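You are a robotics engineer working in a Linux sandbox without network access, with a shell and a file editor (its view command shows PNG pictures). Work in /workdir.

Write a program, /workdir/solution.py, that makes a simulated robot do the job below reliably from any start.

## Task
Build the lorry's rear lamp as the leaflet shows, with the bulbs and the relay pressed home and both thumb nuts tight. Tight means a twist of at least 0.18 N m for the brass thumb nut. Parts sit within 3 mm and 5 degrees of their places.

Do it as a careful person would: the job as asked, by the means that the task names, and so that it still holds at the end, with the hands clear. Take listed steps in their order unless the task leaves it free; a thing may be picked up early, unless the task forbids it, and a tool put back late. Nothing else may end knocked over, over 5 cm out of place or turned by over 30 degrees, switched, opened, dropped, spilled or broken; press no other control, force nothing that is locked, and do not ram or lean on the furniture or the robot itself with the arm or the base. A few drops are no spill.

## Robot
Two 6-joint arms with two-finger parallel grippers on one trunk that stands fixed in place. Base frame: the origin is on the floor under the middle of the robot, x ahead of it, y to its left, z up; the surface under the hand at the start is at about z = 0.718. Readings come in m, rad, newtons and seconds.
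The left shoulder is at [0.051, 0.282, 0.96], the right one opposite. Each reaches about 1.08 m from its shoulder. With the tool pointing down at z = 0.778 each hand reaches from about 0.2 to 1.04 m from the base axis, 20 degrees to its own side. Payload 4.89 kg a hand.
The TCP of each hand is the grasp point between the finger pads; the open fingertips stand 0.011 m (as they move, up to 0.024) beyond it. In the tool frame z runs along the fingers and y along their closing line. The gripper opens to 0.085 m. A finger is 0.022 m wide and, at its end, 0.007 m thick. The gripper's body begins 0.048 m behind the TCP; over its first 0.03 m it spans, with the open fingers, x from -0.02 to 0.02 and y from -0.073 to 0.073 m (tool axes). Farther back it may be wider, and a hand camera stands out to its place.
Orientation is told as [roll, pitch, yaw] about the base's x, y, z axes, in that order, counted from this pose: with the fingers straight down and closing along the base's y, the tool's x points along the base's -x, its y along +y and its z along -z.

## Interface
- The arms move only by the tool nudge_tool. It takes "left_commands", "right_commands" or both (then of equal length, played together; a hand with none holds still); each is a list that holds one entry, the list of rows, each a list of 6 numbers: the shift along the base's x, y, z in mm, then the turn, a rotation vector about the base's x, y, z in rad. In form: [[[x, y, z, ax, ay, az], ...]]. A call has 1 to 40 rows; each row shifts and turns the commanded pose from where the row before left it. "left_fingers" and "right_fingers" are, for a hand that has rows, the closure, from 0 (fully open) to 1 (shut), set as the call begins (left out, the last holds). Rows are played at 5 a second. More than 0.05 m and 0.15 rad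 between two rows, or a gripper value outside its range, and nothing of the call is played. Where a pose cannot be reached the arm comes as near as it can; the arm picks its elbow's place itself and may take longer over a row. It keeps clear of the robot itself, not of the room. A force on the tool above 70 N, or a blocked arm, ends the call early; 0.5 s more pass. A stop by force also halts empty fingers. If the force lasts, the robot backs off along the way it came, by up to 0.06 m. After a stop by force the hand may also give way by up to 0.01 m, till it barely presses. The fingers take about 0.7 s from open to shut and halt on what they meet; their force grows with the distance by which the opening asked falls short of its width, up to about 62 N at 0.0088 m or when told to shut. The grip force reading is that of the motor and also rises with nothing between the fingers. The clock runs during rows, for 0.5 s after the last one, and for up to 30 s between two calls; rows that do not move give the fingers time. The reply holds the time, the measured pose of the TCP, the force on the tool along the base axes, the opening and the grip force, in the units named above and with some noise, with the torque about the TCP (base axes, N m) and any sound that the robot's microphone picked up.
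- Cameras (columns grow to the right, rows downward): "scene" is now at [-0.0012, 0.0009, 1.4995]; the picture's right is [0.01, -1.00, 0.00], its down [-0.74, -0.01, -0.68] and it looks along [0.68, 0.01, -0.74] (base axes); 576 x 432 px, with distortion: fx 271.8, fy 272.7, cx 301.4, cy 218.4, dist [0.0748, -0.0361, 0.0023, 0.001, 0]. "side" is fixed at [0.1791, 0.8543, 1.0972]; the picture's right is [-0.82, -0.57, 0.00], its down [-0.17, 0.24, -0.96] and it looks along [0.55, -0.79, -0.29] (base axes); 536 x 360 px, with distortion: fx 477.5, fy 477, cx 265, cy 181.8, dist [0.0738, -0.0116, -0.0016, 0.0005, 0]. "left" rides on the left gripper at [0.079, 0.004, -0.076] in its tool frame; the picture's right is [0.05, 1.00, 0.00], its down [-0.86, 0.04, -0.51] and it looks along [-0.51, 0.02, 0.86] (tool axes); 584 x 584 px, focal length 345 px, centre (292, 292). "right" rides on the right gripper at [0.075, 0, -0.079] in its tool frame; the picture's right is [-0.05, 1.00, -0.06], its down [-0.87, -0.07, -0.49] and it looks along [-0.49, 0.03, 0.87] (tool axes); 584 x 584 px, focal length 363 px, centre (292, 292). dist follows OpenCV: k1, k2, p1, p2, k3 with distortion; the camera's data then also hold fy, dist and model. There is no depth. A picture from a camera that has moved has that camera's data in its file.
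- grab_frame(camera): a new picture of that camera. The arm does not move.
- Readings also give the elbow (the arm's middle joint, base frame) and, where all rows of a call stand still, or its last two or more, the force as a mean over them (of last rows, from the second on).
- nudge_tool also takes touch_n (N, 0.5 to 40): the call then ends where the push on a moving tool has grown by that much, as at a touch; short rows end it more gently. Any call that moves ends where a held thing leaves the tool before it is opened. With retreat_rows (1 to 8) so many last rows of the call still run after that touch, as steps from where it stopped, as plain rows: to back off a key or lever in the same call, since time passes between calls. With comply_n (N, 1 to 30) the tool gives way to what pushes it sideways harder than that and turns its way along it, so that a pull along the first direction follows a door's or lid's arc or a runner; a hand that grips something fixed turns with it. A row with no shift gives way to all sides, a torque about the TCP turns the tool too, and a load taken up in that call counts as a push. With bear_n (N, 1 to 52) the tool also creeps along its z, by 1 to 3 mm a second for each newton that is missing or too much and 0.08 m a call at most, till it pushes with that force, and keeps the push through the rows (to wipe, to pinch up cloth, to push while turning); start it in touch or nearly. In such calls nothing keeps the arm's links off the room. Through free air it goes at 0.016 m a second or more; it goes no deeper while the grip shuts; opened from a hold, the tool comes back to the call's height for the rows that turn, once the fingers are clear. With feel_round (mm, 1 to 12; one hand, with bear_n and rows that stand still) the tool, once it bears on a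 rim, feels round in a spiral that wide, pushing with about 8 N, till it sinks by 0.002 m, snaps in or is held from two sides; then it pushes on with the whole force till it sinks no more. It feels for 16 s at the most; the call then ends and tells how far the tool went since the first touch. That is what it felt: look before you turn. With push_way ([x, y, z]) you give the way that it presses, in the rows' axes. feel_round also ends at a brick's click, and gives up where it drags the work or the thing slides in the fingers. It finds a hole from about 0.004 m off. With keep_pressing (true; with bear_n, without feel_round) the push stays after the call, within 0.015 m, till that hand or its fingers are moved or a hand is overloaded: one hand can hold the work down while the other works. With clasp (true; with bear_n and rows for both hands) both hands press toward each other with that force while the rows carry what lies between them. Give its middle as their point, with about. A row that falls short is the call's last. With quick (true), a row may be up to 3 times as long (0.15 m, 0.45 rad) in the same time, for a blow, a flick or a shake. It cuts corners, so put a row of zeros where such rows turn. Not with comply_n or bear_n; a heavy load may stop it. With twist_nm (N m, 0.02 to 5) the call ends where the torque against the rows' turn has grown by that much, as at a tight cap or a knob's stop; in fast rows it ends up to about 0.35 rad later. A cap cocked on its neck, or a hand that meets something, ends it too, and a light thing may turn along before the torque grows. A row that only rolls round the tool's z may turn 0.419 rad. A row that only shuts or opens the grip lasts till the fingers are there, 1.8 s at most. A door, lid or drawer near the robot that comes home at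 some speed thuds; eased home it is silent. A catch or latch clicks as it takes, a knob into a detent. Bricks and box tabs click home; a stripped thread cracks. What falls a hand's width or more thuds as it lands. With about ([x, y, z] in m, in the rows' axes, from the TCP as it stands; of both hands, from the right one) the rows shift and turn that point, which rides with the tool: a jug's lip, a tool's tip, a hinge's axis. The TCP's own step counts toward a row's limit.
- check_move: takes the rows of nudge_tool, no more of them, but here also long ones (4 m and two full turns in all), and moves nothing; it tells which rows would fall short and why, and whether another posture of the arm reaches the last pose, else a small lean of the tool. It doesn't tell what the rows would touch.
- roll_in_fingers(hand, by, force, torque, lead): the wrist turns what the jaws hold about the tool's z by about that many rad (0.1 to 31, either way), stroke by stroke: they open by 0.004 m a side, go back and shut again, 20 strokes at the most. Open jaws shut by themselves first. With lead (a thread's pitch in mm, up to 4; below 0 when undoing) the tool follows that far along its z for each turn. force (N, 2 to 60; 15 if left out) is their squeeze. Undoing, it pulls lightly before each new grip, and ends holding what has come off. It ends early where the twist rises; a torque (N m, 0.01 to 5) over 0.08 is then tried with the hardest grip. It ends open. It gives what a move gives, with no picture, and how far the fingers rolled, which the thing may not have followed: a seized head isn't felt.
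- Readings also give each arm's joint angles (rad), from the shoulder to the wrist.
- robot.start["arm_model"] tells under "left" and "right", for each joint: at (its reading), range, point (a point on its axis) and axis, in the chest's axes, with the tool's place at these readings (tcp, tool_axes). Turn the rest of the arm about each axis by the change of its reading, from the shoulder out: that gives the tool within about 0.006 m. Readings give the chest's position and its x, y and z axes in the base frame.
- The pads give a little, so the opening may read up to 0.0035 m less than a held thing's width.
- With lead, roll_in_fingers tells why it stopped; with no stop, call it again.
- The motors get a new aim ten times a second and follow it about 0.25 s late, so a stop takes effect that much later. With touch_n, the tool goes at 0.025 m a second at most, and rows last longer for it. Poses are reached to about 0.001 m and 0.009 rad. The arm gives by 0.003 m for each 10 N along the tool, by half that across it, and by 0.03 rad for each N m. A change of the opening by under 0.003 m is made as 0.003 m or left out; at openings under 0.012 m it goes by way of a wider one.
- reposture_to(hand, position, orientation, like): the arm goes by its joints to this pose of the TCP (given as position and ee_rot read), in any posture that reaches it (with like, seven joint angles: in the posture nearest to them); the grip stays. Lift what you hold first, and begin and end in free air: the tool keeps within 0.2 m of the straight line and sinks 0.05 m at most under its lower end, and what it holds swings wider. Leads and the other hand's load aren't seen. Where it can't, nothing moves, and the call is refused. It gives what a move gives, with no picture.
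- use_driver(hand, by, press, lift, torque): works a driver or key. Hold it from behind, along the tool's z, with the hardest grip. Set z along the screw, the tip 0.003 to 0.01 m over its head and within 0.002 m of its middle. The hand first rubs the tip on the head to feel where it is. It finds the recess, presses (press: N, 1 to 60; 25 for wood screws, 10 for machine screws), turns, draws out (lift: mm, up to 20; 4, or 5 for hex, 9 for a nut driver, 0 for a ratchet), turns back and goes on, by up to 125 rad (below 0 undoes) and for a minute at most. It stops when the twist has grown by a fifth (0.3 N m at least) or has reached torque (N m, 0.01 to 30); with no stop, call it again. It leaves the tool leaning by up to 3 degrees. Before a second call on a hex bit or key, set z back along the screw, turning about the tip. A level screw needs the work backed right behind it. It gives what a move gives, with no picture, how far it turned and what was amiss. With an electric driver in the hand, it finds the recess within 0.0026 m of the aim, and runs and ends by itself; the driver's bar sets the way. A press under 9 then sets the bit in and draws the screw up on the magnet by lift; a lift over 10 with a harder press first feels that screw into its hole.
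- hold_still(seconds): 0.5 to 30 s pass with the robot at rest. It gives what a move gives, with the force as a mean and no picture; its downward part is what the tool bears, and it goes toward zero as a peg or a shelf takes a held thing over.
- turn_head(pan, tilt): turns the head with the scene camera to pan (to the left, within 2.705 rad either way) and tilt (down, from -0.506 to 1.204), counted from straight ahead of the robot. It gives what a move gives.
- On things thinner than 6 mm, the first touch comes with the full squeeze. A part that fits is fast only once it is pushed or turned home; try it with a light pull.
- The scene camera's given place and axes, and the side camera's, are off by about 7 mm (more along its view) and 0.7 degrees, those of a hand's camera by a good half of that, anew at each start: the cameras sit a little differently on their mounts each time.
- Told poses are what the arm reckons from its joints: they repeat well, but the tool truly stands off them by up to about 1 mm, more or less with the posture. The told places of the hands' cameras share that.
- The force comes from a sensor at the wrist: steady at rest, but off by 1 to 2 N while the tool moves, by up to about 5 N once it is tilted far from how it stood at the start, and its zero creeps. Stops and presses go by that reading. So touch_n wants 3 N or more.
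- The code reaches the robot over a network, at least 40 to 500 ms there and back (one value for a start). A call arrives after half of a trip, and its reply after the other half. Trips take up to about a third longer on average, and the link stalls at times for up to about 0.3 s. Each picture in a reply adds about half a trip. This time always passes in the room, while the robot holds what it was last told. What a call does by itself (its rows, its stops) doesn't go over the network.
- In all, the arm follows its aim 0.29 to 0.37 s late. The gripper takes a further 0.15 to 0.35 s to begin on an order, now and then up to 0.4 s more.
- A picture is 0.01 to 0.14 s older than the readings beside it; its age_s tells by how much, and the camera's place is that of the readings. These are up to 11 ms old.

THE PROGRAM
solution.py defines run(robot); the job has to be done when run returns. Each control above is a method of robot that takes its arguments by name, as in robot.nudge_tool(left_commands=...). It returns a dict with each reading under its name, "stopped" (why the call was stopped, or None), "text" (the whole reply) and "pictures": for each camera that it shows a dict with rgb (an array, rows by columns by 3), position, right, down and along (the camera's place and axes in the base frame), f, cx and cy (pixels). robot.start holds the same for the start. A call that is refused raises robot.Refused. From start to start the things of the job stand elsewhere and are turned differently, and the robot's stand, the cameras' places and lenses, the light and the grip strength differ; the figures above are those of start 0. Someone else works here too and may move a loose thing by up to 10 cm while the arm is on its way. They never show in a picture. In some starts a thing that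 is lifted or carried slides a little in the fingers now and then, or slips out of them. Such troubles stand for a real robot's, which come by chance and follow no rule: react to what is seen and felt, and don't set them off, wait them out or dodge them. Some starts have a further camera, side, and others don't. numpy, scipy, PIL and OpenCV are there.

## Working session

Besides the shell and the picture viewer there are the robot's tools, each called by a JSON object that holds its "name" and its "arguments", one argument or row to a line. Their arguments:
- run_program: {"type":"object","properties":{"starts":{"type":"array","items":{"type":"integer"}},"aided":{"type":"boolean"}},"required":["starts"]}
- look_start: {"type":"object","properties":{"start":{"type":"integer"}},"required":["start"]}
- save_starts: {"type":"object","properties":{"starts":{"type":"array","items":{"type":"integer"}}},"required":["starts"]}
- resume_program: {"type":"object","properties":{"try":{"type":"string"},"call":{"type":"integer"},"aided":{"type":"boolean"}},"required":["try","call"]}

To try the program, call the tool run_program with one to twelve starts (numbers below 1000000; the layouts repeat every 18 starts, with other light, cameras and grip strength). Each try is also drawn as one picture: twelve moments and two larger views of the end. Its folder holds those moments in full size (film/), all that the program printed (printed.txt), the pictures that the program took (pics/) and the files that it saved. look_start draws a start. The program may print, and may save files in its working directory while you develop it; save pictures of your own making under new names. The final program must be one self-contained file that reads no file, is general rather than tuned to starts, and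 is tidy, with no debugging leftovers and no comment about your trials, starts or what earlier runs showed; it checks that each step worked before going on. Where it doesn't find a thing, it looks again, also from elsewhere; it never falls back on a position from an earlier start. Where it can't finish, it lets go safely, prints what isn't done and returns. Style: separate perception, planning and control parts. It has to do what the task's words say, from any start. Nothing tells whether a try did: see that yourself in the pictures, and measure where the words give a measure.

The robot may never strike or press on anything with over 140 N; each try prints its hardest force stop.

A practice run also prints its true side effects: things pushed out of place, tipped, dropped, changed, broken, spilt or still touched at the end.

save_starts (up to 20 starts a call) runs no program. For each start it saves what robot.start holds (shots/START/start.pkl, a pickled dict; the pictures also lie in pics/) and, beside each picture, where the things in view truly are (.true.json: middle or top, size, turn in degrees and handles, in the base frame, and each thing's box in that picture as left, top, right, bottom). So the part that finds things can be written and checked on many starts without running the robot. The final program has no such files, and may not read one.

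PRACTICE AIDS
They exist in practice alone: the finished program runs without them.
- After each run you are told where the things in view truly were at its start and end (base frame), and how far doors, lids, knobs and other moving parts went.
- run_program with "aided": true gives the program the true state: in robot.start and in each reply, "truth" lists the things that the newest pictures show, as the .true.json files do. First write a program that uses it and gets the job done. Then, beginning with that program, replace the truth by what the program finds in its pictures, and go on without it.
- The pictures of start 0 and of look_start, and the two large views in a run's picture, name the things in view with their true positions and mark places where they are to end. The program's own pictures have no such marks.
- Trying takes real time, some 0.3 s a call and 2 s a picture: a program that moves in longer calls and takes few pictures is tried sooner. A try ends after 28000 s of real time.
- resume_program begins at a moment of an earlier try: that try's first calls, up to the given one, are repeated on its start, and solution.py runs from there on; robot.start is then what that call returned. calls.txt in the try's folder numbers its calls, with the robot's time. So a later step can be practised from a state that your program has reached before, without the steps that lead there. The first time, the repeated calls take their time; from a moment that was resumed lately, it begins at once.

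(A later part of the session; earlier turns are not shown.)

```bash
cd /workdir && ls && wc -l src/* dev/* && cat src/a_head.py src/b_shapes.py
```

```text
dev
dump.py
pics
runs
shots
solution.py
src
start0
   93 src/a_head.py
  139 src/b_shapes.py
  191 src/c_edges.py
   84 src/d_site.py
   52 dev/base.py
    9 dev/cal.pkl
   67 dev/cal0.py
   30 dev/e1.py
   21 dev/e2.py
   40 dev/e3.py
   28 dev/lib.py
   27 dev/m1.py
   57 dev/m2.py
   31 dev/m3.py
   16 dev/mont.py
   15 dev/t1.py
  900 total
"""Builds the lorry's rear lamp: reflectors, bulbs, lenses, bezel, thumb nuts, relay.

The file has five parts: geometry and the kit's shapes, perception, planning, control and the job.
Lengths are metres; the kit's drawings are in millimetres and are scaled to the kit as it is seen.
"""
import itertools

import cv2
import numpy as np
from scipy import ndimage, optimize
from scipy.spatial.transform import Rotation

MM = 0.001
DEG = np.pi / 180
EX, EY, EZ = np.eye(3)


# ======================================================================================
# Geometry
# ======================================================================================

def unit(v):
    return v / np.maximum(np.linalg.norm(v, axis=-1, keepdims=True), 1e-12)


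def norm(v):
    return float(np.linalg.norm(v))


def flat(v):
    return np.asarray(v) * [1, 1, 0]


def heading(angle):
    return np.array([np.cos(angle), np.sin(angle), 0.0])


def bearing(v):
    return float(np.arctan2(v[1], v[0]))


def wrap(angle):
    return (angle + np.pi) % (2 * np.pi) - np.pi


def turn(rotvec):
    return cv2.Rodrigues(np.asarray(rotvec, float))[0]


def rotvec_of(matrix):
    return Rotation.from_matrix(matrix).as_rotvec()


def angle_between(a, b):
    return float(np.arctan2(norm(np.cross(a, b)), np.dot(a, b)))


def swing(a, b):
    """The smallest rotation that takes direction a to direction b."""
    axis = np.cross(a, b)
    if norm(axis) < 1e-9:
        axis = np.cross(a, EX if abs(a[0]) < 0.9 else EY)
    return turn(unit(axis) * angle_between(a, b))


class Pose:
    """A place p and axes R (columns)."""

    def __init__(self, p=(0, 0, 0), R=np.eye(3)):
        self.p, self.R = np.array(p, float), np.array(R, float)

    x = property(lambda self: self.R[:, 0])
    y = property(lambda self: self.R[:, 1])
    z = property(lambda self: self.R[:, 2])

    def __matmul__(self, other):
        return Pose(self.p + self.R @ other.p, self.R @ other.R)

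    def inverse(self):
        return Pose(-self.R.T @ self.p, self.R.T)

    def to_world(self, points):
        return np.asarray(points) @ self.R.T + self.p

    def to_local(self, points):
        return (np.asarray(points) - self.p) @ self.R

    def shifted(self, by):
        return Pose(self.p + by, self.R)

    def turned(self, R, about=None):
        about = self.p if about is None else about
        return Pose(about + R @ (self.p - about), R @ self.R)


# ======================================================================================
# The kit and the hand as shapes
# ======================================================================================

def ring(radius, z, x=0.0, y=0.0, count=48):
    a = np.linspace(0, 2 * np.pi, count + 1)
    return np.column_stack([x + radius * np.cos(a), y + radius * np.sin(a), np.full(count + 1, float(z))])


def lathe(*profile):
    return np.vstack([ring(radius, z) for radius, z in profile])


def block(xs, ys, zs):
    return np.array(list(itertools.product(xs, ys, zs)), float)


def oblong(x, y, half_x, half_y, z):
    return np.array([(x + i * half_x, y + j * half_y, z) for i, j in ((-1, -1), (1, -1), (1, 1), (-1, 1), (-1, -1))])


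def rounded_block(half_x, half_y, low, high, radius):
    ball = unit(block((-1, -0.4, 0, 0.4, 1), (-1, -0.4, 0, 0.4, 1), (-1, -0.4, 0, 0.4, 1)))
    core = np.array([half_x, half_y, (high - low) / 2]) - radius
    return np.vstack([corner * core + radius * ball[(ball * corner >= 0).all(1)]
                      for corner in block((-1, 1), (-1, 1), (-1, 1))]) + EZ * (low + high) / 2


def inside_hull(hull, uv, margin):
    """Which pixels lie deeper than the margin inside a convex polygon."""
    sides = unit(np.roll(hull, -1, 0) - hull)
    inward = np.column_stack([-sides[:, 1], sides[:, 0]])
    return (uv @ inward.T - (hull * inward).sum(1)).min(1) > margin


class Shape:
    """Convex solids, which give a silhouette, and marks: edge lines that show from the side they face."""

    def __init__(self, size, solids=(), marks=(), middle=(0, 0, 0)):
        self.solids = [np.asarray(solid, float) * size for solid in solids]
        self.marks = [(np.asarray(line, float) * size, facing) for line, facing in marks]
        self.middle = np.array(middle, float) * size

    def edge_points(self, pose, view, spacing):
        """Points about `spacing` pixels apart on the edges, and the edges' directions, in the shape's axes."""
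        eye = pose.to_local(view.eye.p)
        lines, hulls = [], []
        for solid in self.solids:
            uv = view.project(pose.to_world(solid))
            order = cv2.convexHull(uv.astype(np.float32), returnPoints=False)[:, 0]
            hulls.append(uv[order])
            lines.append(solid[np.r_[order, order[0]]])
        lines += [line for line, facing in self.marks if unit(eye - line.mean(0)) @ facing > 0.12]
        points, directions = [np.zeros((0, 3))], [np.zeros((0, 3))]
        for index, line in enumerate(lines):
            uv = view.project(pose.to_world(line))
            length = np.r_[0, np.cumsum(np.minimum(np.linalg.norm(np.diff(uv, axis=0), axis=1), 900) + 1e-9)]
            at = np.interp(np.arange(spacing / 2, length[-1], spacing), length, np.arange(len(line)))
            piece = np.minimum(at.astype(int), len(line) - 2)
            along = line[piece + 1] - line[piece]
            here = line[piece] + along * (at - piece)[:, None]
            keep = np.full(len(here), True)
            if index < len(hulls) and len(hulls) > 1:
                pixels = view.project(pose.to_world(here))
                for hull in hulls[:index] + hulls[index + 1:]:
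                    keep &= ~inside_hull(hull, pixels, 0.0)
            points.append(here[keep])
            directions.append(unit(along[keep]))
        return np.vstack(points), np.vstack(directions)


def fingertip(opening):
    """How far the fingertips stand beyond the TCP."""
    return np.sqrt(0.05715 ** 2 - (opening / 2 - 0.0056) ** 2) - 0.0332


def finger_sections(opening):
    """Cross-sections of one finger from its tip to the palm: z, half width, inner y, outer y in tool axes."""
    half, tip = opening / 2, fingertip(opening)
    drawn = MM * np.array([(0, 11, 0, 7.5), (-8, 11, 0, 11), (-37, 11, 0, 14), (-39, 19.5, 0, 16), (-46, 19.5, -2, 32)])
    return np.vstack([drawn + [tip, 0, half, half], (-0.085, 0.0195, 0.008, 0.052 + half / 2)])


def hand_pieces(opening, margin=0.0012):
    """Convex pieces that cover the fingers and the palm, in tool axes."""
    slices = [block((-x - margin, x + margin), (inner - margin, outer + margin), (z + margin,))
              for z, x, inner, outer in finger_sections(opening)]
    fingers = [np.vstack(pair) * [1, side, 1] for pair in zip(slices, slices[1:]) for side in (1, -1)]
    return fingers + [block((-0.022, 0.022), (-0.05, 0.05), (-0.085, -0.055))]


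SOCKETS = [(-80, 24), (0, 24), (80, 24)]
STUDS = [(-146.5, 24), (146.5, 24)]
RELAY_SOCKET = (40, -42)
RACK_HOLES = [(-250, -35), (-250, 24), (-250, 83)]
POCKET = (340, 140)
BOARD = ((-390, 390), (-96, 204), (-24, -15))
RACK = ((-266.5, -233.5), (-52, 100), (-15, 1))
POCKET_BLOCK = ((320, 360), (120, 160), (-15, 0))
PLATE = ((-165, 165), (-66, 66), (-15, 0))
SOCKET_TOP, STUD_TOP, RELAY_SEAT, BEZEL_SEAT, NUT_SEAT = 19, 27, 8, 4, 14
GLOBE = 34
BLADES = 11


class Kit:
    """The shapes of the kit at one scale. A part's origin is the middle of its foot, and z is its axis.

    The housing's origin is the middle of its plate's top, with x to the right and y away from the robot;
    the board, the bulb rack and the relay's pocket are fixed to it.
    """

    def __init__(self, scale):
        self.scale = scale
        self.mm = size = scale * MM
        self.housing = Shape(size, [rounded_block(165, 66, -15, 0.2, 2.4)],
                             [(ring(8.25, SOCKET_TOP, *at), EZ) for at in SOCKETS]
                             + [(oblong(*RELAY_SOCKET, 18, 18, RELAY_SEAT), EZ)])
        self.reflector = Shape(size, [lathe((24.8, 0), (24.8, 25.3), (24.3, 26))],
                               [(ring(23.4, 26), EZ), (ring(10.65, 1), 0.135 * EZ)], (0, 0, 20))
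        self.lens = Shape(size, [lathe((31.4, 0), (31.4, 4)), lathe((27.5, 4), (27.5, 52), (21.5, 55.6))],
                          [(ring(radius, 56), 0.2 * EZ) for radius in (10.5, 15.5, 20.5)], (0, 0, 40))
        self.nut = Shape(size, [lathe((12.95, 5), (12.95, 15))], [(ring(12.8, 15), EZ), (ring(3.2, 15.2), EZ)],
                         (0, 0, 12))
        self.globe = Shape(size, [lathe((7.6, 19), (11.6, 26.5), (13, 34), (11.6, 41), (7.2, 45.7), (1, 47.3))],
                           middle=(0, 0, GLOBE))
        self.bulb = Shape(size, [self.globe.solids[0] / size, lathe((6.5, 0), (7.6, 1.2), (7.6, 19.5))],
                          middle=(0, 0, GLOBE))
        cube = rounded_block(14, 14, 0, 30, 2)
        blades = [block((x - dx, x + dx), (y - dy, y + dy), (-BLADES, 0))
                  for x, y, dx, dy in ((-7.5, 2, 0.5, 3.15), (7.5, 2, 0.5, 3.15), (0, -7.5, 3.15, 0.5))]
        self.cube = Shape(size, [cube], middle=(0, 0, 15))
        self.relay = Shape(size, [cube] + blades, middle=(0, 0, 15))
        tab = np.array([(114, -13.5, 10), (160, -13.5, 10), (160, 13.5, 10), (114, 13.5, 10)])
        lines = [ring(radius, 10, x) for x, _ in SOCKETS for radius in (28.8, 34.2)]
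        lines += [ring(4.4, 10, x) for x, _ in STUDS] + [tab, tab * [-1, 1, 1]]
        self.bezel = Shape(size, [], [(line, EZ) for line in lines], (0, 0, 5))
```

```bash
cd /workdir && cat src/c_edges.py src/d_site.py
```

```text
# ======================================================================================
# Perception: pictures and the fitting of shapes to their edges
# ======================================================================================

def sample(image, uv):
    """Bilinear look-up at pixel places of any array shape; zero outside the image."""
    places = np.ascontiguousarray(uv, np.float32).reshape(-1, 2)
    count = len(places)
    places = np.pad(places, ((0, -count % 1024 or 1024 * (count == 0)), (0, 0)))
    values = cv2.remap(image, places.reshape(-1, 1024, 2), None, cv2.INTER_LINEAR)
    return values.reshape((-1,) + image.shape[2:])[:count].reshape(np.shape(uv)[:-1] + image.shape[2:])


def blur(image, sigma):
    return cv2.GaussianBlur(image, (0, 0), sigma) if sigma else image


def edge_field(rgb):
    """Sharp edges as (cos 2a, sin 2a) of their normal's angle a, near length 1 whatever their contrast."""
    r, g, b = np.moveaxis(rgb.astype(np.float32), 2, 0)
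    xx = xy = yy = 0
    for channel in ((r + g + b) / 3, (r - b) / 2, (2 * g - r - b) / 4):
        band = blur(channel, 0.9) - 0.8 * blur(channel, 3.0)
        gx, gy = (cv2.Scharr(band, cv2.CV_32F, i, 1 - i) / 32 for i in (1, 0))
        grain = np.hypot(np.percentile(np.hypot(gx, gy)[:len(gx) // 2], 40), 0.15) ** 2
        xx, xy, yy = xx + gx * gx / grain, xy + gx * gy / grain, yy + gy * gy / grain
    strength = (xx + yy).astype(np.float32)
    peak = cv2.dilate(strength, cv2.getStructuringElement(cv2.MORPH_ELLIPSE, (5, 5)))
    return (np.dstack([xx - yy, 2 * xy]) / (peak + 30)[..., None]).astype(np.float32)


class View:
    """One picture with its camera. `clear` is 1 where the hand's own fingers don't hide the room."""

    def __init__(self, picture, mount_error=Pose(), tool=None, opening=None):
        self.rgb = np.ascontiguousarray(picture["rgb"])
        axes = np.array([picture["right"], picture["down"], picture["along"]], float).T
        self.told = Pose(picture["position"], Rotation.from_matrix(axes).as_matrix())
        self.eye = self.told @ mount_error
        self.f = np.array([picture["f"], picture.get("fy", picture["f"])], float)
        self.centre = np.array([picture["cx"], picture["cy"]]) - 0.5
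        self.distortion = picture.get("dist")
        self.tool, self.opening = tool, opening
        self.clear = np.zeros(self.rgb.shape[:2], np.uint8)
        self._edges = {}
        self.mask_hand()

    def mask_hand(self):
        self.clear[3:-3, 3:-3] = 1
        if self.tool is not None:
            for piece in hand_pieces(self.opening):
                self.hide(self.tool.to_world(piece))

    def hide(self, points):
        """Leaves out the part of the picture that the hull of these points covers."""
        points = points[self.depth(points) > 0.01]
        if len(points) > 2:
            hull = cv2.convexHull(np.clip(self.project(points), -9000, 9000).round().astype(np.int32))
            cv2.fillConvexPoly(self.clear, hull, 0)

    def depth(self, points):
        return (points - self.eye.p) @ self.eye.z

    def project(self, points):
        q = self.eye.to_local(points)
        xy = q[..., :2] / np.maximum(q[..., 2:], 1e-4)
        if self.distortion is not None:
            r2 = np.minimum((xy * xy).sum(-1, keepdims=True), 2.5)
            xy = xy * (1 + self.distortion[0] * r2 + self.distortion[1] * r2 * r2)
        return xy * self.f + self.centre

    def sees(self, points):
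        return sample(self.clear, self.project(points)) > 0

    def colours(self, points):
        return sample(self.rgb, self.project(points)).astype(np.float32)

    def edges(self, spread=0.0):
        if spread not in self._edges:
            self._edges[spread] = (blur(self.edges(), spread) * np.float32(np.hypot(1, spread)) if spread
                                   else edge_field(self.rgb))
        return self._edges[spread]


class Outline:
    """The visible edges of a shape in one view: points in the room, their pixels and picture normals."""

    def __init__(self, shape, pose, view, spacing=2.5, whole=False):
        local, along = shape.edge_points(pose, view, spacing)
        points = pose.to_world(local)
        uv = view.project(points)
        tangent = unit(view.project(pose.to_world(local + 1e-4 * along)) - uv)
        keep = np.full(len(uv), True) if whole else sample(view.clear, uv) > 0
        self.view, self.share = view, keep.mean() if len(keep) else 0.0
        self.points, self.uv = points[keep], uv[keep]
        self.normal = tangent[keep][:, ::-1] * [1, -1]
        nx, ny = self.normal.T
        self.code = np.stack([nx * nx - ny * ny, 2 * nx * ny], -1).astype(np.float32)

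    def evidence(self, uv, spread=0.0):
        return (sample(self.view.edges(spread), uv) * self.code).sum(-1)

    def pull(self):
        """Pixels along the normal for each metre that a point moves along the base axes."""
        eye = self.view.eye
        q = eye.to_local(self.points)
        n = self.normal * self.view.f
        return np.column_stack([n, -(n * q[:, :2]).sum(1) / q[:, 2]]) / q[:, 2:] @ eye.R.T


def match(shape, pose, views):
    """How well the pictures' edges bear the shape out, from about 0 to 1."""
    lines = [line for line in (Outline(shape, pose, view) for view in views) if line.share > 0.25]
    if not lines:
        return 0.0
    return float(np.average([line.evidence(line.uv).mean() for line in lines], weights=[line.share for line in lines]))


def scan(shape, pose, views, shifts, spread=1.0, spacing=5.0):
    """The match for each of many small shifts of the pose."""
    total, weight = np.zeros(len(shifts)), np.full(len(shifts), 0.2)
    for view in views:
        line = Outline(shape, pose, view, spacing, whole=True)
        if len(line.uv):
            slopes = np.array([view.project(line.points + MM * axis) - line.uv for axis in np.eye(3)]) / MM
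            uv = (shifts.astype(np.float32) @ slopes.reshape(3, -1).astype(np.float32)).reshape(len(shifts), -1, 2)
            uv += line.uv.astype(np.float32)
            seen = sample(view.clear, uv)
            total += (line.evidence(uv, spread) * seen).mean(1)
            weight += seen.mean(1)
    return total / weight


def freedoms(shifts=(), turns=()):
    """Ways in which a fit may move a pose; each vector's length is how far it is expected to."""
    return np.array([np.r_[v, 0, 0, 0] for v in shifts] + [np.r_[0, 0, 0, v] for v in turns], float).T


def solve_on_edges(lines, jacobian, state, window):
    """One robust step for unknowns with unit priors: each outline point goes to its likeliest edge."""
    offsets = np.arange(-2.5 * window - 1, 2.5 * window + 1.1, 1.0)
    profile = np.hstack([line.evidence(line.uv + offsets[:, None, None] * line.normal) for line in lines]).T
    before, here, after = profile[:, :-2], profile[:, 1:-1], profile[:, 2:]
    height = np.where((here >= before) & (here > after) & (here > 0.1), here, 0)
    place = offsets[1:-1] + np.clip(0.5 * (after - before) / np.maximum(2 * here - before - after, 1e-6), -0.5, 0.5)
    rows, step = np.arange(len(profile)), np.zeros(len(state))
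    for width in window * np.array([1.0, 0.8, 0.6, 0.5]):
        miss = place - (jacobian @ step)[:, None]
        liking = height / (1 + (miss / width) ** 2)
        best = liking.argmax(1)
        weighted = jacobian.T * liking[rows, best] ** 2 / (1 + window ** 2)
        step = np.linalg.solve(weighted @ jacobian + np.eye(len(state)), weighted @ place[rows, best] - state)
    return step


def fit(shape, pose, views, free, windows=(3.0, 2.0, 1.3, 1.0), about=None):
    """Moves the pose within its freedoms until the outline lies on the edges. Gives the pose and its match."""
    start, state = pose, np.zeros(free.shape[1])
    about = pose.to_world(shape.middle) if about is None else about
    for window in windows:
        lines = [line for line in (Outline(shape, pose, view) for view in views) if len(line.uv) > 8]
        if not lines:
            return pose, 0.0
        pulls, points = np.vstack([line.pull() for line in lines]), np.vstack([line.points for line in lines])
        jacobian = np.hstack([pulls, np.cross(points - about - (free @ state)[:3], pulls)]) @ free
        state = state + solve_on_edges(lines, jacobian, state, window)
        twist = free @ state
        pose = start.turned(turn(twist[3:]), about).shifted(twist[:3])
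    return pose, match(shape, pose, views)


def lattice(*reaches):
    """All sums of steps along the given (direction, reach, step) triples."""
    runs = [np.outer(np.arange(-int(reach / step), int(reach / step) + 1) * step, way) for way, reach, step in reaches]
    total = np.zeros((1, 3))
    for run_ in runs:
        total = (total[:, None] + run_[None]).reshape(-1, 3)
    return total


def search(shape, guesses, views, shifts, free, tries=3, spread=1.0, spacing=5.0):
    """Scans round each guess, fits the best few and gives the best pose with its match."""
    peaks = []
    for guess in guesses:
        scores = scan(shape, guess, views, shifts, spread, spacing)
        peaks.append((scores.max(), guess.shifted(shifts[scores.argmax()])))
    peaks.sort(key=lambda peak: -peak[0])
    fits = [fit(shape, pose, views, free(pose) if callable(free) else free) for _, pose in peaks[:tries]]
    return max(fits, key=lambda found: found[1])


# ======================================================================================
# Perception: the housing, and the hand cameras' true mounts
# ======================================================================================

def floor_grid(frame, xs, ys, step):
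    """Points of a level grid in a frame, as an image with the frame's y along its rows."""
    x, y = np.meshgrid(np.arange(*xs, step), np.arange(*ys, step))
    return frame.to_world(np.stack([x, y, np.zeros_like(x)], -1))


def spot_housing(view, height):
    """The dark housing on its wooden board in a wide picture: a rough pose and how well it matches."""
    step, best = 0.004, (None, -1.0)
    local = floor_grid(Pose(), (-0.42, 0.42), (-0.14, 0.2), step) / (0.97 * MM)

    def within(box):
        return ((local[..., :2] > [box[0][0], box[1][0]]) & (local[..., :2] < [box[0][1], box[1][1]])).all(-1)

    pattern = np.dstack([within(BOARD) & ~within(PLATE), ~within(PLATE)]).astype(np.float32)
    for yaw in np.arange(-120, -59, 1.5) * DEG:
        frame = Pose((0.7, 0, height), turn(EZ * yaw))
        grid = floor_grid(frame, (-0.8, 0.8), (-0.45, 0.5), step)
        red, green, blue = np.moveaxis(np.log(view.colours(grid) + 25), 2, 0)
        warm = np.clip(2 * (red - blue - np.median(red - blue)), 0, 1)
        light = np.clip(1 + 2 * (green - np.median(green)), 0, 1)
        scores = cv2.matchTemplate(np.dstack([warm, light]), pattern, cv2.TM_CCOEFF_NORMED)
        _, score, _, (column, row) = cv2.minMaxLoc(scores)
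        if score > best[1]:
            best = Pose(grid[row, column] + frame.R @ [0.42, 0.14, 0], frame.R), score
    return best


def housing_in(view, kit, guess, reach):
    """The housing as one picture alone shows it."""
    ray = unit(guess.p - view.eye.p)
    guesses = [guess.turned(turn(EZ * yaw * DEG)).shifted(ray * depth * MM)
               for yaw in (-3, -1.5, 0, 1.5, 3) for depth in range(-30, 31, 6)]
    shifts = lattice((guess.x, reach, 2.5 * MM), (guess.y, reach, 2.5 * MM))
    pose, _ = search(kit.housing, guesses, [view], shifts, freedoms(0.02 * np.eye(3), 0.03 * np.eye(3)),
                     spread=2.5, spacing=12)
    return fit(kit.housing, pose, [view], freedoms(0.02 * np.eye(3), 0.03 * np.eye(3)))


def calibrate(views, guess):
    """Finds the one camera mount, housing pose and kit scale that explain all pictures of the housing.

    Gives the mount's error, the pose, the scale and each picture's match.
    """
    kit = Kit(0.97)
    sigma = np.r_[[0.01] * 3, [0.02] * 3, [0.1] * 3, 0.2, 0.1]

    def unpack(state):
        v = state * sigma
        return Pose(v[:3], turn(v[3:6])), guess.turned(turn(EZ * v[9])).shifted(v[6:9]), kit.scale * (1 + v[10])

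    def misses(state, lines, drawn):
        mount, pose, scale = unpack(state)
        for view in views:
            view.eye = view.told @ mount
        return np.concatenate([((line.view.project(pose.to_world(points * scale)) - line.uv) * line.normal).sum(1)
                               for line, points in zip(lines, drawn)])

    alone = [(view, *housing_in(view, kit, guess, 0.04)) for view in views]
    alone = [(Outline(kit.housing, pose, view, 10), pose) for view, pose, score in alone if score > 0.4]
    if len(alone) < 4:
        return Pose(), guess, kit.scale, np.zeros(len(views))
    drawn = [pose.to_local(line.points) / kit.scale for line, pose in alone]
    state = np.zeros(len(sigma))
    for loss in ("soft_l1", "cauchy"):
        state = optimize.least_squares(misses, state, args=([line for line, _ in alone], drawn), loss=loss).x
    for window in (3.0, 2.0, 1.3, 1.0, None):
        mount, pose, scale = unpack(state)
        shape = Kit(scale).housing
        for view in views:
            view.eye = view.told @ mount
            view.mask_hand()
        if window:
            lines = [Outline(shape, pose, view) for view in views]
            drawn = [pose.to_local(line.points) / scale for line in lines]
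            jacobian = np.column_stack([misses(state + 1e-4 * way, lines, drawn) / 1e-4 for way in np.eye(len(state))])
            state = state + solve_on_edges(lines, jacobian, state, window)
    return mount, pose, scale, np.array([match(shape, pose, [view]) for view in views])
```

```bash
cd /workdir && cat dev/base.py dev/lib.py dev/e2.py dev/e3.py; cat dump.py; python3 dump.py 0
```

```text
import numpy as np, cv2, pickle, time
from scipy.spatial.transform import Rotation as Rot
np.set_printoptions(precision=4,suppress=True,linewidth=200)
R0=np.diag([-1.,1.,-1.])
def rz(a): return Rot.from_rotvec([0,0,a]).as_matrix()
def ry(a): return Rot.from_rotvec([0,a,0]).as_matrix()
def rx(a): return Rot.from_rotvec([a,0,0]).as_matrix()
D=np.radians
Z=np.array([0,0,1.])
class Rig:
    def __init__(s,robot):
        s.robot=robot; s.last=robot.start; s.n=0
        s.cam={}
        if 'left_position' not in s.last: s.last=robot.hold_still(seconds=0.5)
        for h in ('left','right'):
            pic=robot.start['pictures'].get(h) or robot.grab_frame(camera=h)['pictures'][h]
            p,R=s.pose(h)
            s.cam[h]=(R.T@(pic['position']-p),R.T@np.array([pic['right'],pic['down'],pic['along']]).T)
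    def pose(s,h):
        return np.array(s.last[h+'_position']),Rot.from_euler('xyz',s.last[h+'_ee_rot']).as_matrix()@R0
    def nudge(s,h,rows,grip=None,**kw):
        kw[h+'_commands']=[[[float(v) for v in r] for r in rows]]
        if grip is not None: kw[h+'_fingers']=float(np.clip(1-grip/0.085,0,1))
        s.last=s.robot.nudge_tool(**kw)
        if s.last['stopped']: print('  stopped:',s.last['stopped'])
        return s.last
    def say(s,h,tag=''):
        r=s.last
        known=('left','right','chest','head','time','stopped','text','pictures','truth')
        print(tag,'t',r['time'],'p',r[h+'_position'],'rot',r[h+'_ee_rot'],'F',r[h+'_wrist_force'],'T',r[h+'_wrist_torque'],'op',r[h+'_opening'],r[h+'_gripper_force'],{k:v for k,v in r.items() if not k.startswith(known)} or '')
    def grip(s,h,w,n=5):
        return s.nudge(h,[[0]*6]*n,w)
    def move(s,h,p,R=None,grip=None,step=0.04,astep=0.14,rest=2,**kw):
        p0,Rc=s.pose(h)
        if R is None: R=Rc
        d=np.array(p)-p0; w=Rot.from_matrix(R@Rc.T).as_rotvec()
        n=int(max(1,np.ceil(np.linalg.norm(d)/step),np.ceil(np.linalg.norm(w)/astep)))
        rows=[list(d*1000/n)+list(w/n)]*n+[[0]*6]*rest
        while rows:
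            r=s.nudge(h,rows[:40],grip,**kw); rows=rows[40:]
            if r['stopped']: break
        return r
    def look_pose(s,h,target,dist,R,pix=(0,-0.15)):
        t,C=s.cam[h]
        d=R@C@np.array([pix[0],pix[1],1.]); d/=np.linalg.norm(d)
        return np.array(target)-d*dist-R@t
    def snap(s,h,name=None):
        r=s.robot.grab_frame(camera=h); pic=r['pictures'][h]
        if name:
            pickle.dump(dict(pic=pic,cam=s.cam.get(h),truth=r.get('truth'),last={k:v for k,v in s.last.items() if k not in('pictures',)}),open(name+'.pkl','wb'))
        return r
def things(r,name): return [t for t in r['truth'] if name in t['name']]
import glob,pickle,sys,os
for _f in sorted(glob.glob('/workdir/src/[a-y]_*.py')): exec(compile(open(_f).read(),_f,'exec'))
np.set_printoptions(precision=2,suppress=True,linewidth=200)
R0=np.diag([-1.,1.,-1.])
CAL=pickle.load(open('/workdir/dev/cal.pkl','rb'))
def mount(e): return Pose(e[:3]*1e-3,turn(e[3:6]*1e-3))
def load(f,h,m=Pose()):
    d=pickle.load(open(f,'rb')); l=d['last']
    v=View(d['pic'],m,Pose(l[h+'_position'],Rotation.from_euler('xyz',l[h+'_ee_rot']).as_matrix()@R0),l[h+'_opening']); v.d=d
    return v
def draw(view,items,zoom=3,size=None,label='',mask=False):
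    """crop round first item with outline dots"""
    lines=[Outline(s,p,view,5) for s,p in items]
    uv=np.vstack([l.uv for l in lines]+[view.project(items[0][1].p)[None]]); c=(uv.min(0)+uv.max(0))/2; r=np.ptp(uv,axis=0).max()/2*1.15+8
    W=size or int(2*r*zoom); z=W/(2*r)
    M=np.array([[z,0,W/2-c[0]*z],[0,z,W/2-c[1]*z]]); src=view.rgb[:,:,::-1].copy()
    if mask: src[...,2]=np.where(view.clear>0,src[...,2],np.minimum(src[...,2].astype(int)+50,255))
    im=cv2.warpAffine(src,M,(W,W),flags=cv2.INTER_CUBIC)
    for l in lines:
        for p,e in zip(l.uv,l.evidence(l.uv)):
            q=(M@np.r_[p,1]*16).round().astype(int); cv2.circle(im,tuple(q),18,(0,255,0) if e>0.4 else (255,0,255),-1,cv2.LINE_AA,4)
    cv2.putText(im,label,(3,14),0,.5,(0,255,255),1,cv2.LINE_AA)
    return im
def sheet(ims,cols,out='/workdir/pics/m.png'):
    ims=list(ims); H=max(i.shape[0] for i in ims);W=max(i.shape[1] for i in ims)
    ims=[cv2.copyMakeBorder(i,0,H-i.shape[0],0,W-i.shape[1],cv2.BORDER_CONSTANT) for i in ims]
    while len(ims)%cols: ims.append(np.zeros_like(ims[0]))
    cv2.imwrite(out,np.vstack([np.hstack(ims[i:i+cols]) for i in range(0,len(ims),cols)]))
def run(robot):
    g=Rig(robot)
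    H=things(robot.start,'housing')[0]; c=np.array(H['centre']); c[2]=H['foot_top_z'][0]+0.012
    for h,o,sg in (('left','right',1),('right','left',-1)):
        g.move(o,[0.45,-sg*0.5,1.0],R0)
        i=0
        for yaw,pitch,roll,dist,pix in [(0,0,0,.27,(0,-.25)),(0,0,0,.2,(0.3*sg,-.45)),(0,0,0,.3,(-0.3*sg,0)),(-80,0,0,.27,(0,-.25)),(-150,0,0,.25,(0,-.25)),(-40,15,0,.25,(0,-.25)),(0,-20,0,.25,(0,-.25)),(0,0,-25,.25,(0,-.25)),(60,0,0,.25,(0,-.25)),(110,0,0,.22,(0,-.25))]:
            R=rz(D(yaw*sg))@ry(D(pitch))@rx(D(roll*sg))@R0
            p=g.look_pose(h,c+[0,0.03*sg,0],dist,R,pix)
            g.move(h,p,R,rest=3); pp,RR=g.pose(h); print(h,i,(pp-p)*1000,Rot.from_matrix(RR@R.T).as_rotvec(),g.last['time'])
            g.snap(h,'cal_%s%d'%(h,i)); i+=1
        p=c+[-0.02,sg*0.12,0.05]
        g.move(h,p+[0,0,0.05],rz(D(30*sg))@R0,grip=0.0); g.move(h,p,R0); g.say(h,'above')
        g.snap(h,'shut_'+h)
        g.move(h,p-[0,0,0.04],R0,step=0.001,rest=0,touch_n=4); g.say(h,'touch'); print(g.last['text'][:200])
        g.nudge(h,[[0]*6]*3); g.say(h,'rest')
        for k in range(4):
            g.nudge(h,[[0,0,-0.5,0,0,0]]+[[0]*6]*3); g.say(h,'down')
        for k in range(6):
            g.nudge(h,[[0,0,0.7,0,0,0]]+[[0]*6]*3); g.say(h,'up')
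        g.move(h,p+[0,0,0.1],R0,grip=0.085)
def run(robot):
    g=Rig(robot)
    def view(h,nm,tg,dist,yaw,pitch,roll=0,pix=(0,-0.15)):
        R=rz(D(yaw))@ry(D(pitch))@rx(D(roll))@R0
        p=g.look_pose(h,tg,dist,R,pix=pix)
        c=g.pose(h)[0]
        g.move(h,[c[0],c[1],max(c[2],0.86)],rest=0); g.move(h,[p[0],p[1],max(p[2],0.86)],R,rest=0)
        r=g.move(h,p,R,rest=3); print(nm,p[2].round(3),((p-g.pose(h)[0])*1000).round())
        g.snap(h,nm)
    g.move('right',[0.55,-0.45,1.0])
    view('left','s_refl',(0.588,0.426,0.73),0.15,0,-30)
    view('left','s_refl2',(0.588,0.426,0.73),0.15,-90,-35)
    view('left','t_refl',(0.588,0.426,0.73),0.15,-90,0,pix=(0,-0.5))
    view('left','t_bulb',(0.548,0.291,0.728),0.14,-90,0,pix=(0,-0.5))
    view('left','s_bulb',(0.548,0.291,0.728),0.14,-20,-35)
    view('left','s_reflt',(0.616,0.201,0.736),0.15,-85,-30)
    view('left','s_nut',(0.6,0.041,0.725),0.14,-85,-35)
    view('left','s_stud',(0.747,0.15,0.755),0.14,0,-35)
    view('left','s_sock',(0.752,0.085,0.755),0.14,0,-35)
    view('left','t_sock',(0.752,0.085,0.755),0.13,0,0,pix=(0,-0.5))
    view('left','t_rack',(0.765,0.25,0.74),0.2,0,0,pix=(0,-0.3))
    view('left','s_bez',(0.88,0.1,0.74),0.17,0,-25)
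    g.move('left',[0.6,0.15,0.95],R0)
    view('right','s_wl',(0.535,-0.123,0.745),0.17,90,-40)
    view('right','s_al',(0.709,-0.231,0.753),0.17,0,-38)
    view('right','t_al',(0.709,-0.231,0.753),0.17,0,0,pix=(0,-0.5))
    view('right','t_rs',(0.708,-0.035,0.75),0.13,0,0,pix=(0,-0.5))
    view('right','s_rs',(0.708,-0.035,0.75),0.14,0,-30)
    view('right','t_bez',(0.885,-0.05,0.74),0.22,90,0,pix=(0,-0.4))
    view('right','s_rel',(0.957,-0.391,0.731),0.14,110,-25)
    view('right','t_poc',(0.9,-0.31,0.74),0.15,60,0,pix=(0,-0.4))
    for op in (0.085,0.05,0.025,0.0):
        g.grip('left',op,6)
        view('right','g_side%d'%(op*1000),(0.58,0.15,1.0),0.3,90,-60,pix=(0,-0.1))
    g.move('left',[0.6,0.15,0.95],rz(D(-90))@R0)
    for op in (0.085,0.065,0.05,0.025,0.0):
        g.grip('left',op,7); print(g.last['left_opening'])
        g.snap('right','g_front%d'%(op*1000))
    g.move('left',[0.6,0.15,0.95],R0)
    view('right','g_arm',(0.52,0.2,1.1),0.55,90,-60,pix=(0,-0.15))
import json,sys,pickle
for s in map(int,sys.argv[1:]):
    seen={}
    for c in ['scene','side','left','right']:
        try: d=json.load(open(f'shots/{s}/pics/000_{c}.true.json'))
        except: continue
        for t in d['things']:
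            seen[(t['name'],tuple(t.get('centre',t.get('top',[0]))))]=t
    st=pickle.load(open(f'shots/{s}/start.pkl','rb'))
    print('== start',s, st['left_position'],st['left_ee_rot'],st['right_position'],st['right_ee_rot'],st['head pan, tilt'],st['chest position'])
    for k in sorted(seen):
        t=seen[k]
        print('  ',k[0],k[1],t.get('size'),'yaw',t.get('yaw'),'tilt',t.get('tilt'),t.get('foot_top_z'),[x for x in t if x not in ('name','centre','size','yaw','tilt','foot_top_z','box')] or '')
== start 0 [0.677, 0.2448, 1.0402] [0.0, 0.0, 0.0] [0.6937, -0.2509, 0.9804] [0.0, 0.0, -0.002] [0.01, 0.829] [0.0001, 0.0001, 0.9599]
   amber lamp lens (0.709, -0.231, 0.753) [0.06, 0.06, 0.053] yaw 52.0 tilt 0 [0.727, 0.78] 
   brass thumb nut (0.6, 0.041, 0.725) [0.025, 0.025, 0.014] yaw -36.0 tilt 0 [0.718, 0.732] 
   brass thumb nut (0.831, -0.253, 0.734) [0.025, 0.025, 0.014] yaw 45.0 tilt 0 [0.727, 0.741] 
   chrome lamp bezel (0.885, 0.019, 0.741) [0.304, 0.068, 0.009] yaw -85.0 tilt 0 [0.736, 0.746] 
   flasher relay (0.957, -0.391, 0.731) [0.027, 0.027, 0.039] yaw -53.0 tilt 90 [0.718, 0.745] 
   lamp bulb (0.548, 0.291, 0.728) [0.025, 0.025, 0.045] yaw -22.0 tilt 81 [0.71, 0.747] 
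   lamp bulb (0.739, 0.274, 0.737) [0.025, 0.025, 0.045] yaw 150.0 tilt 80 [0.718, 0.756] 
   lamp bulb (0.919, 0.302, 0.728) [0.025, 0.025, 0.045] yaw -42.0 tilt 80 [0.71, 0.747] 
   lamp kit board (0.788, 0.01, 0.73) [0.74, 0.285, 0.024] yaw -85.0 tilt 0 [0.718, 0.742] 
   lamp reflector (0.588, 0.426, 0.73) [0.047, 0.047, 0.025] yaw -58.0 tilt 0 [0.718, 0.743] 
   lamp reflector (0.616, 0.201, 0.736) [0.047, 0.047, 0.025] yaw -85.0 tilt 15 [0.718, 0.754] 
   lamp reflector (0.844, 0.259, 0.739) [0.047, 0.047, 0.025] yaw -158.0 tilt 0 [0.727, 0.751] 
   rear lamp housing (0.737, 0.006, 0.747) [0.313, 0.125, 0.04] yaw -85.0 tilt 0 [0.727, 0.767] 
   red lamp lens (0.826, -0.382, 0.749) [0.06, 0.06, 0.053] yaw 133.0 tilt 10 [0.716, 0.783] 
   teal bike shorts (0.799, -0.562, 0.751) None yaw None tilt None None ['corners', 'top_z', 'own_corners', 'lies_open', 'neck']
   white lamp lens (0.535, -0.123, 0.745) [0.06, 0.06, 0.053] yaw 85.0 tilt 0 [0.718, 0.771] 
```

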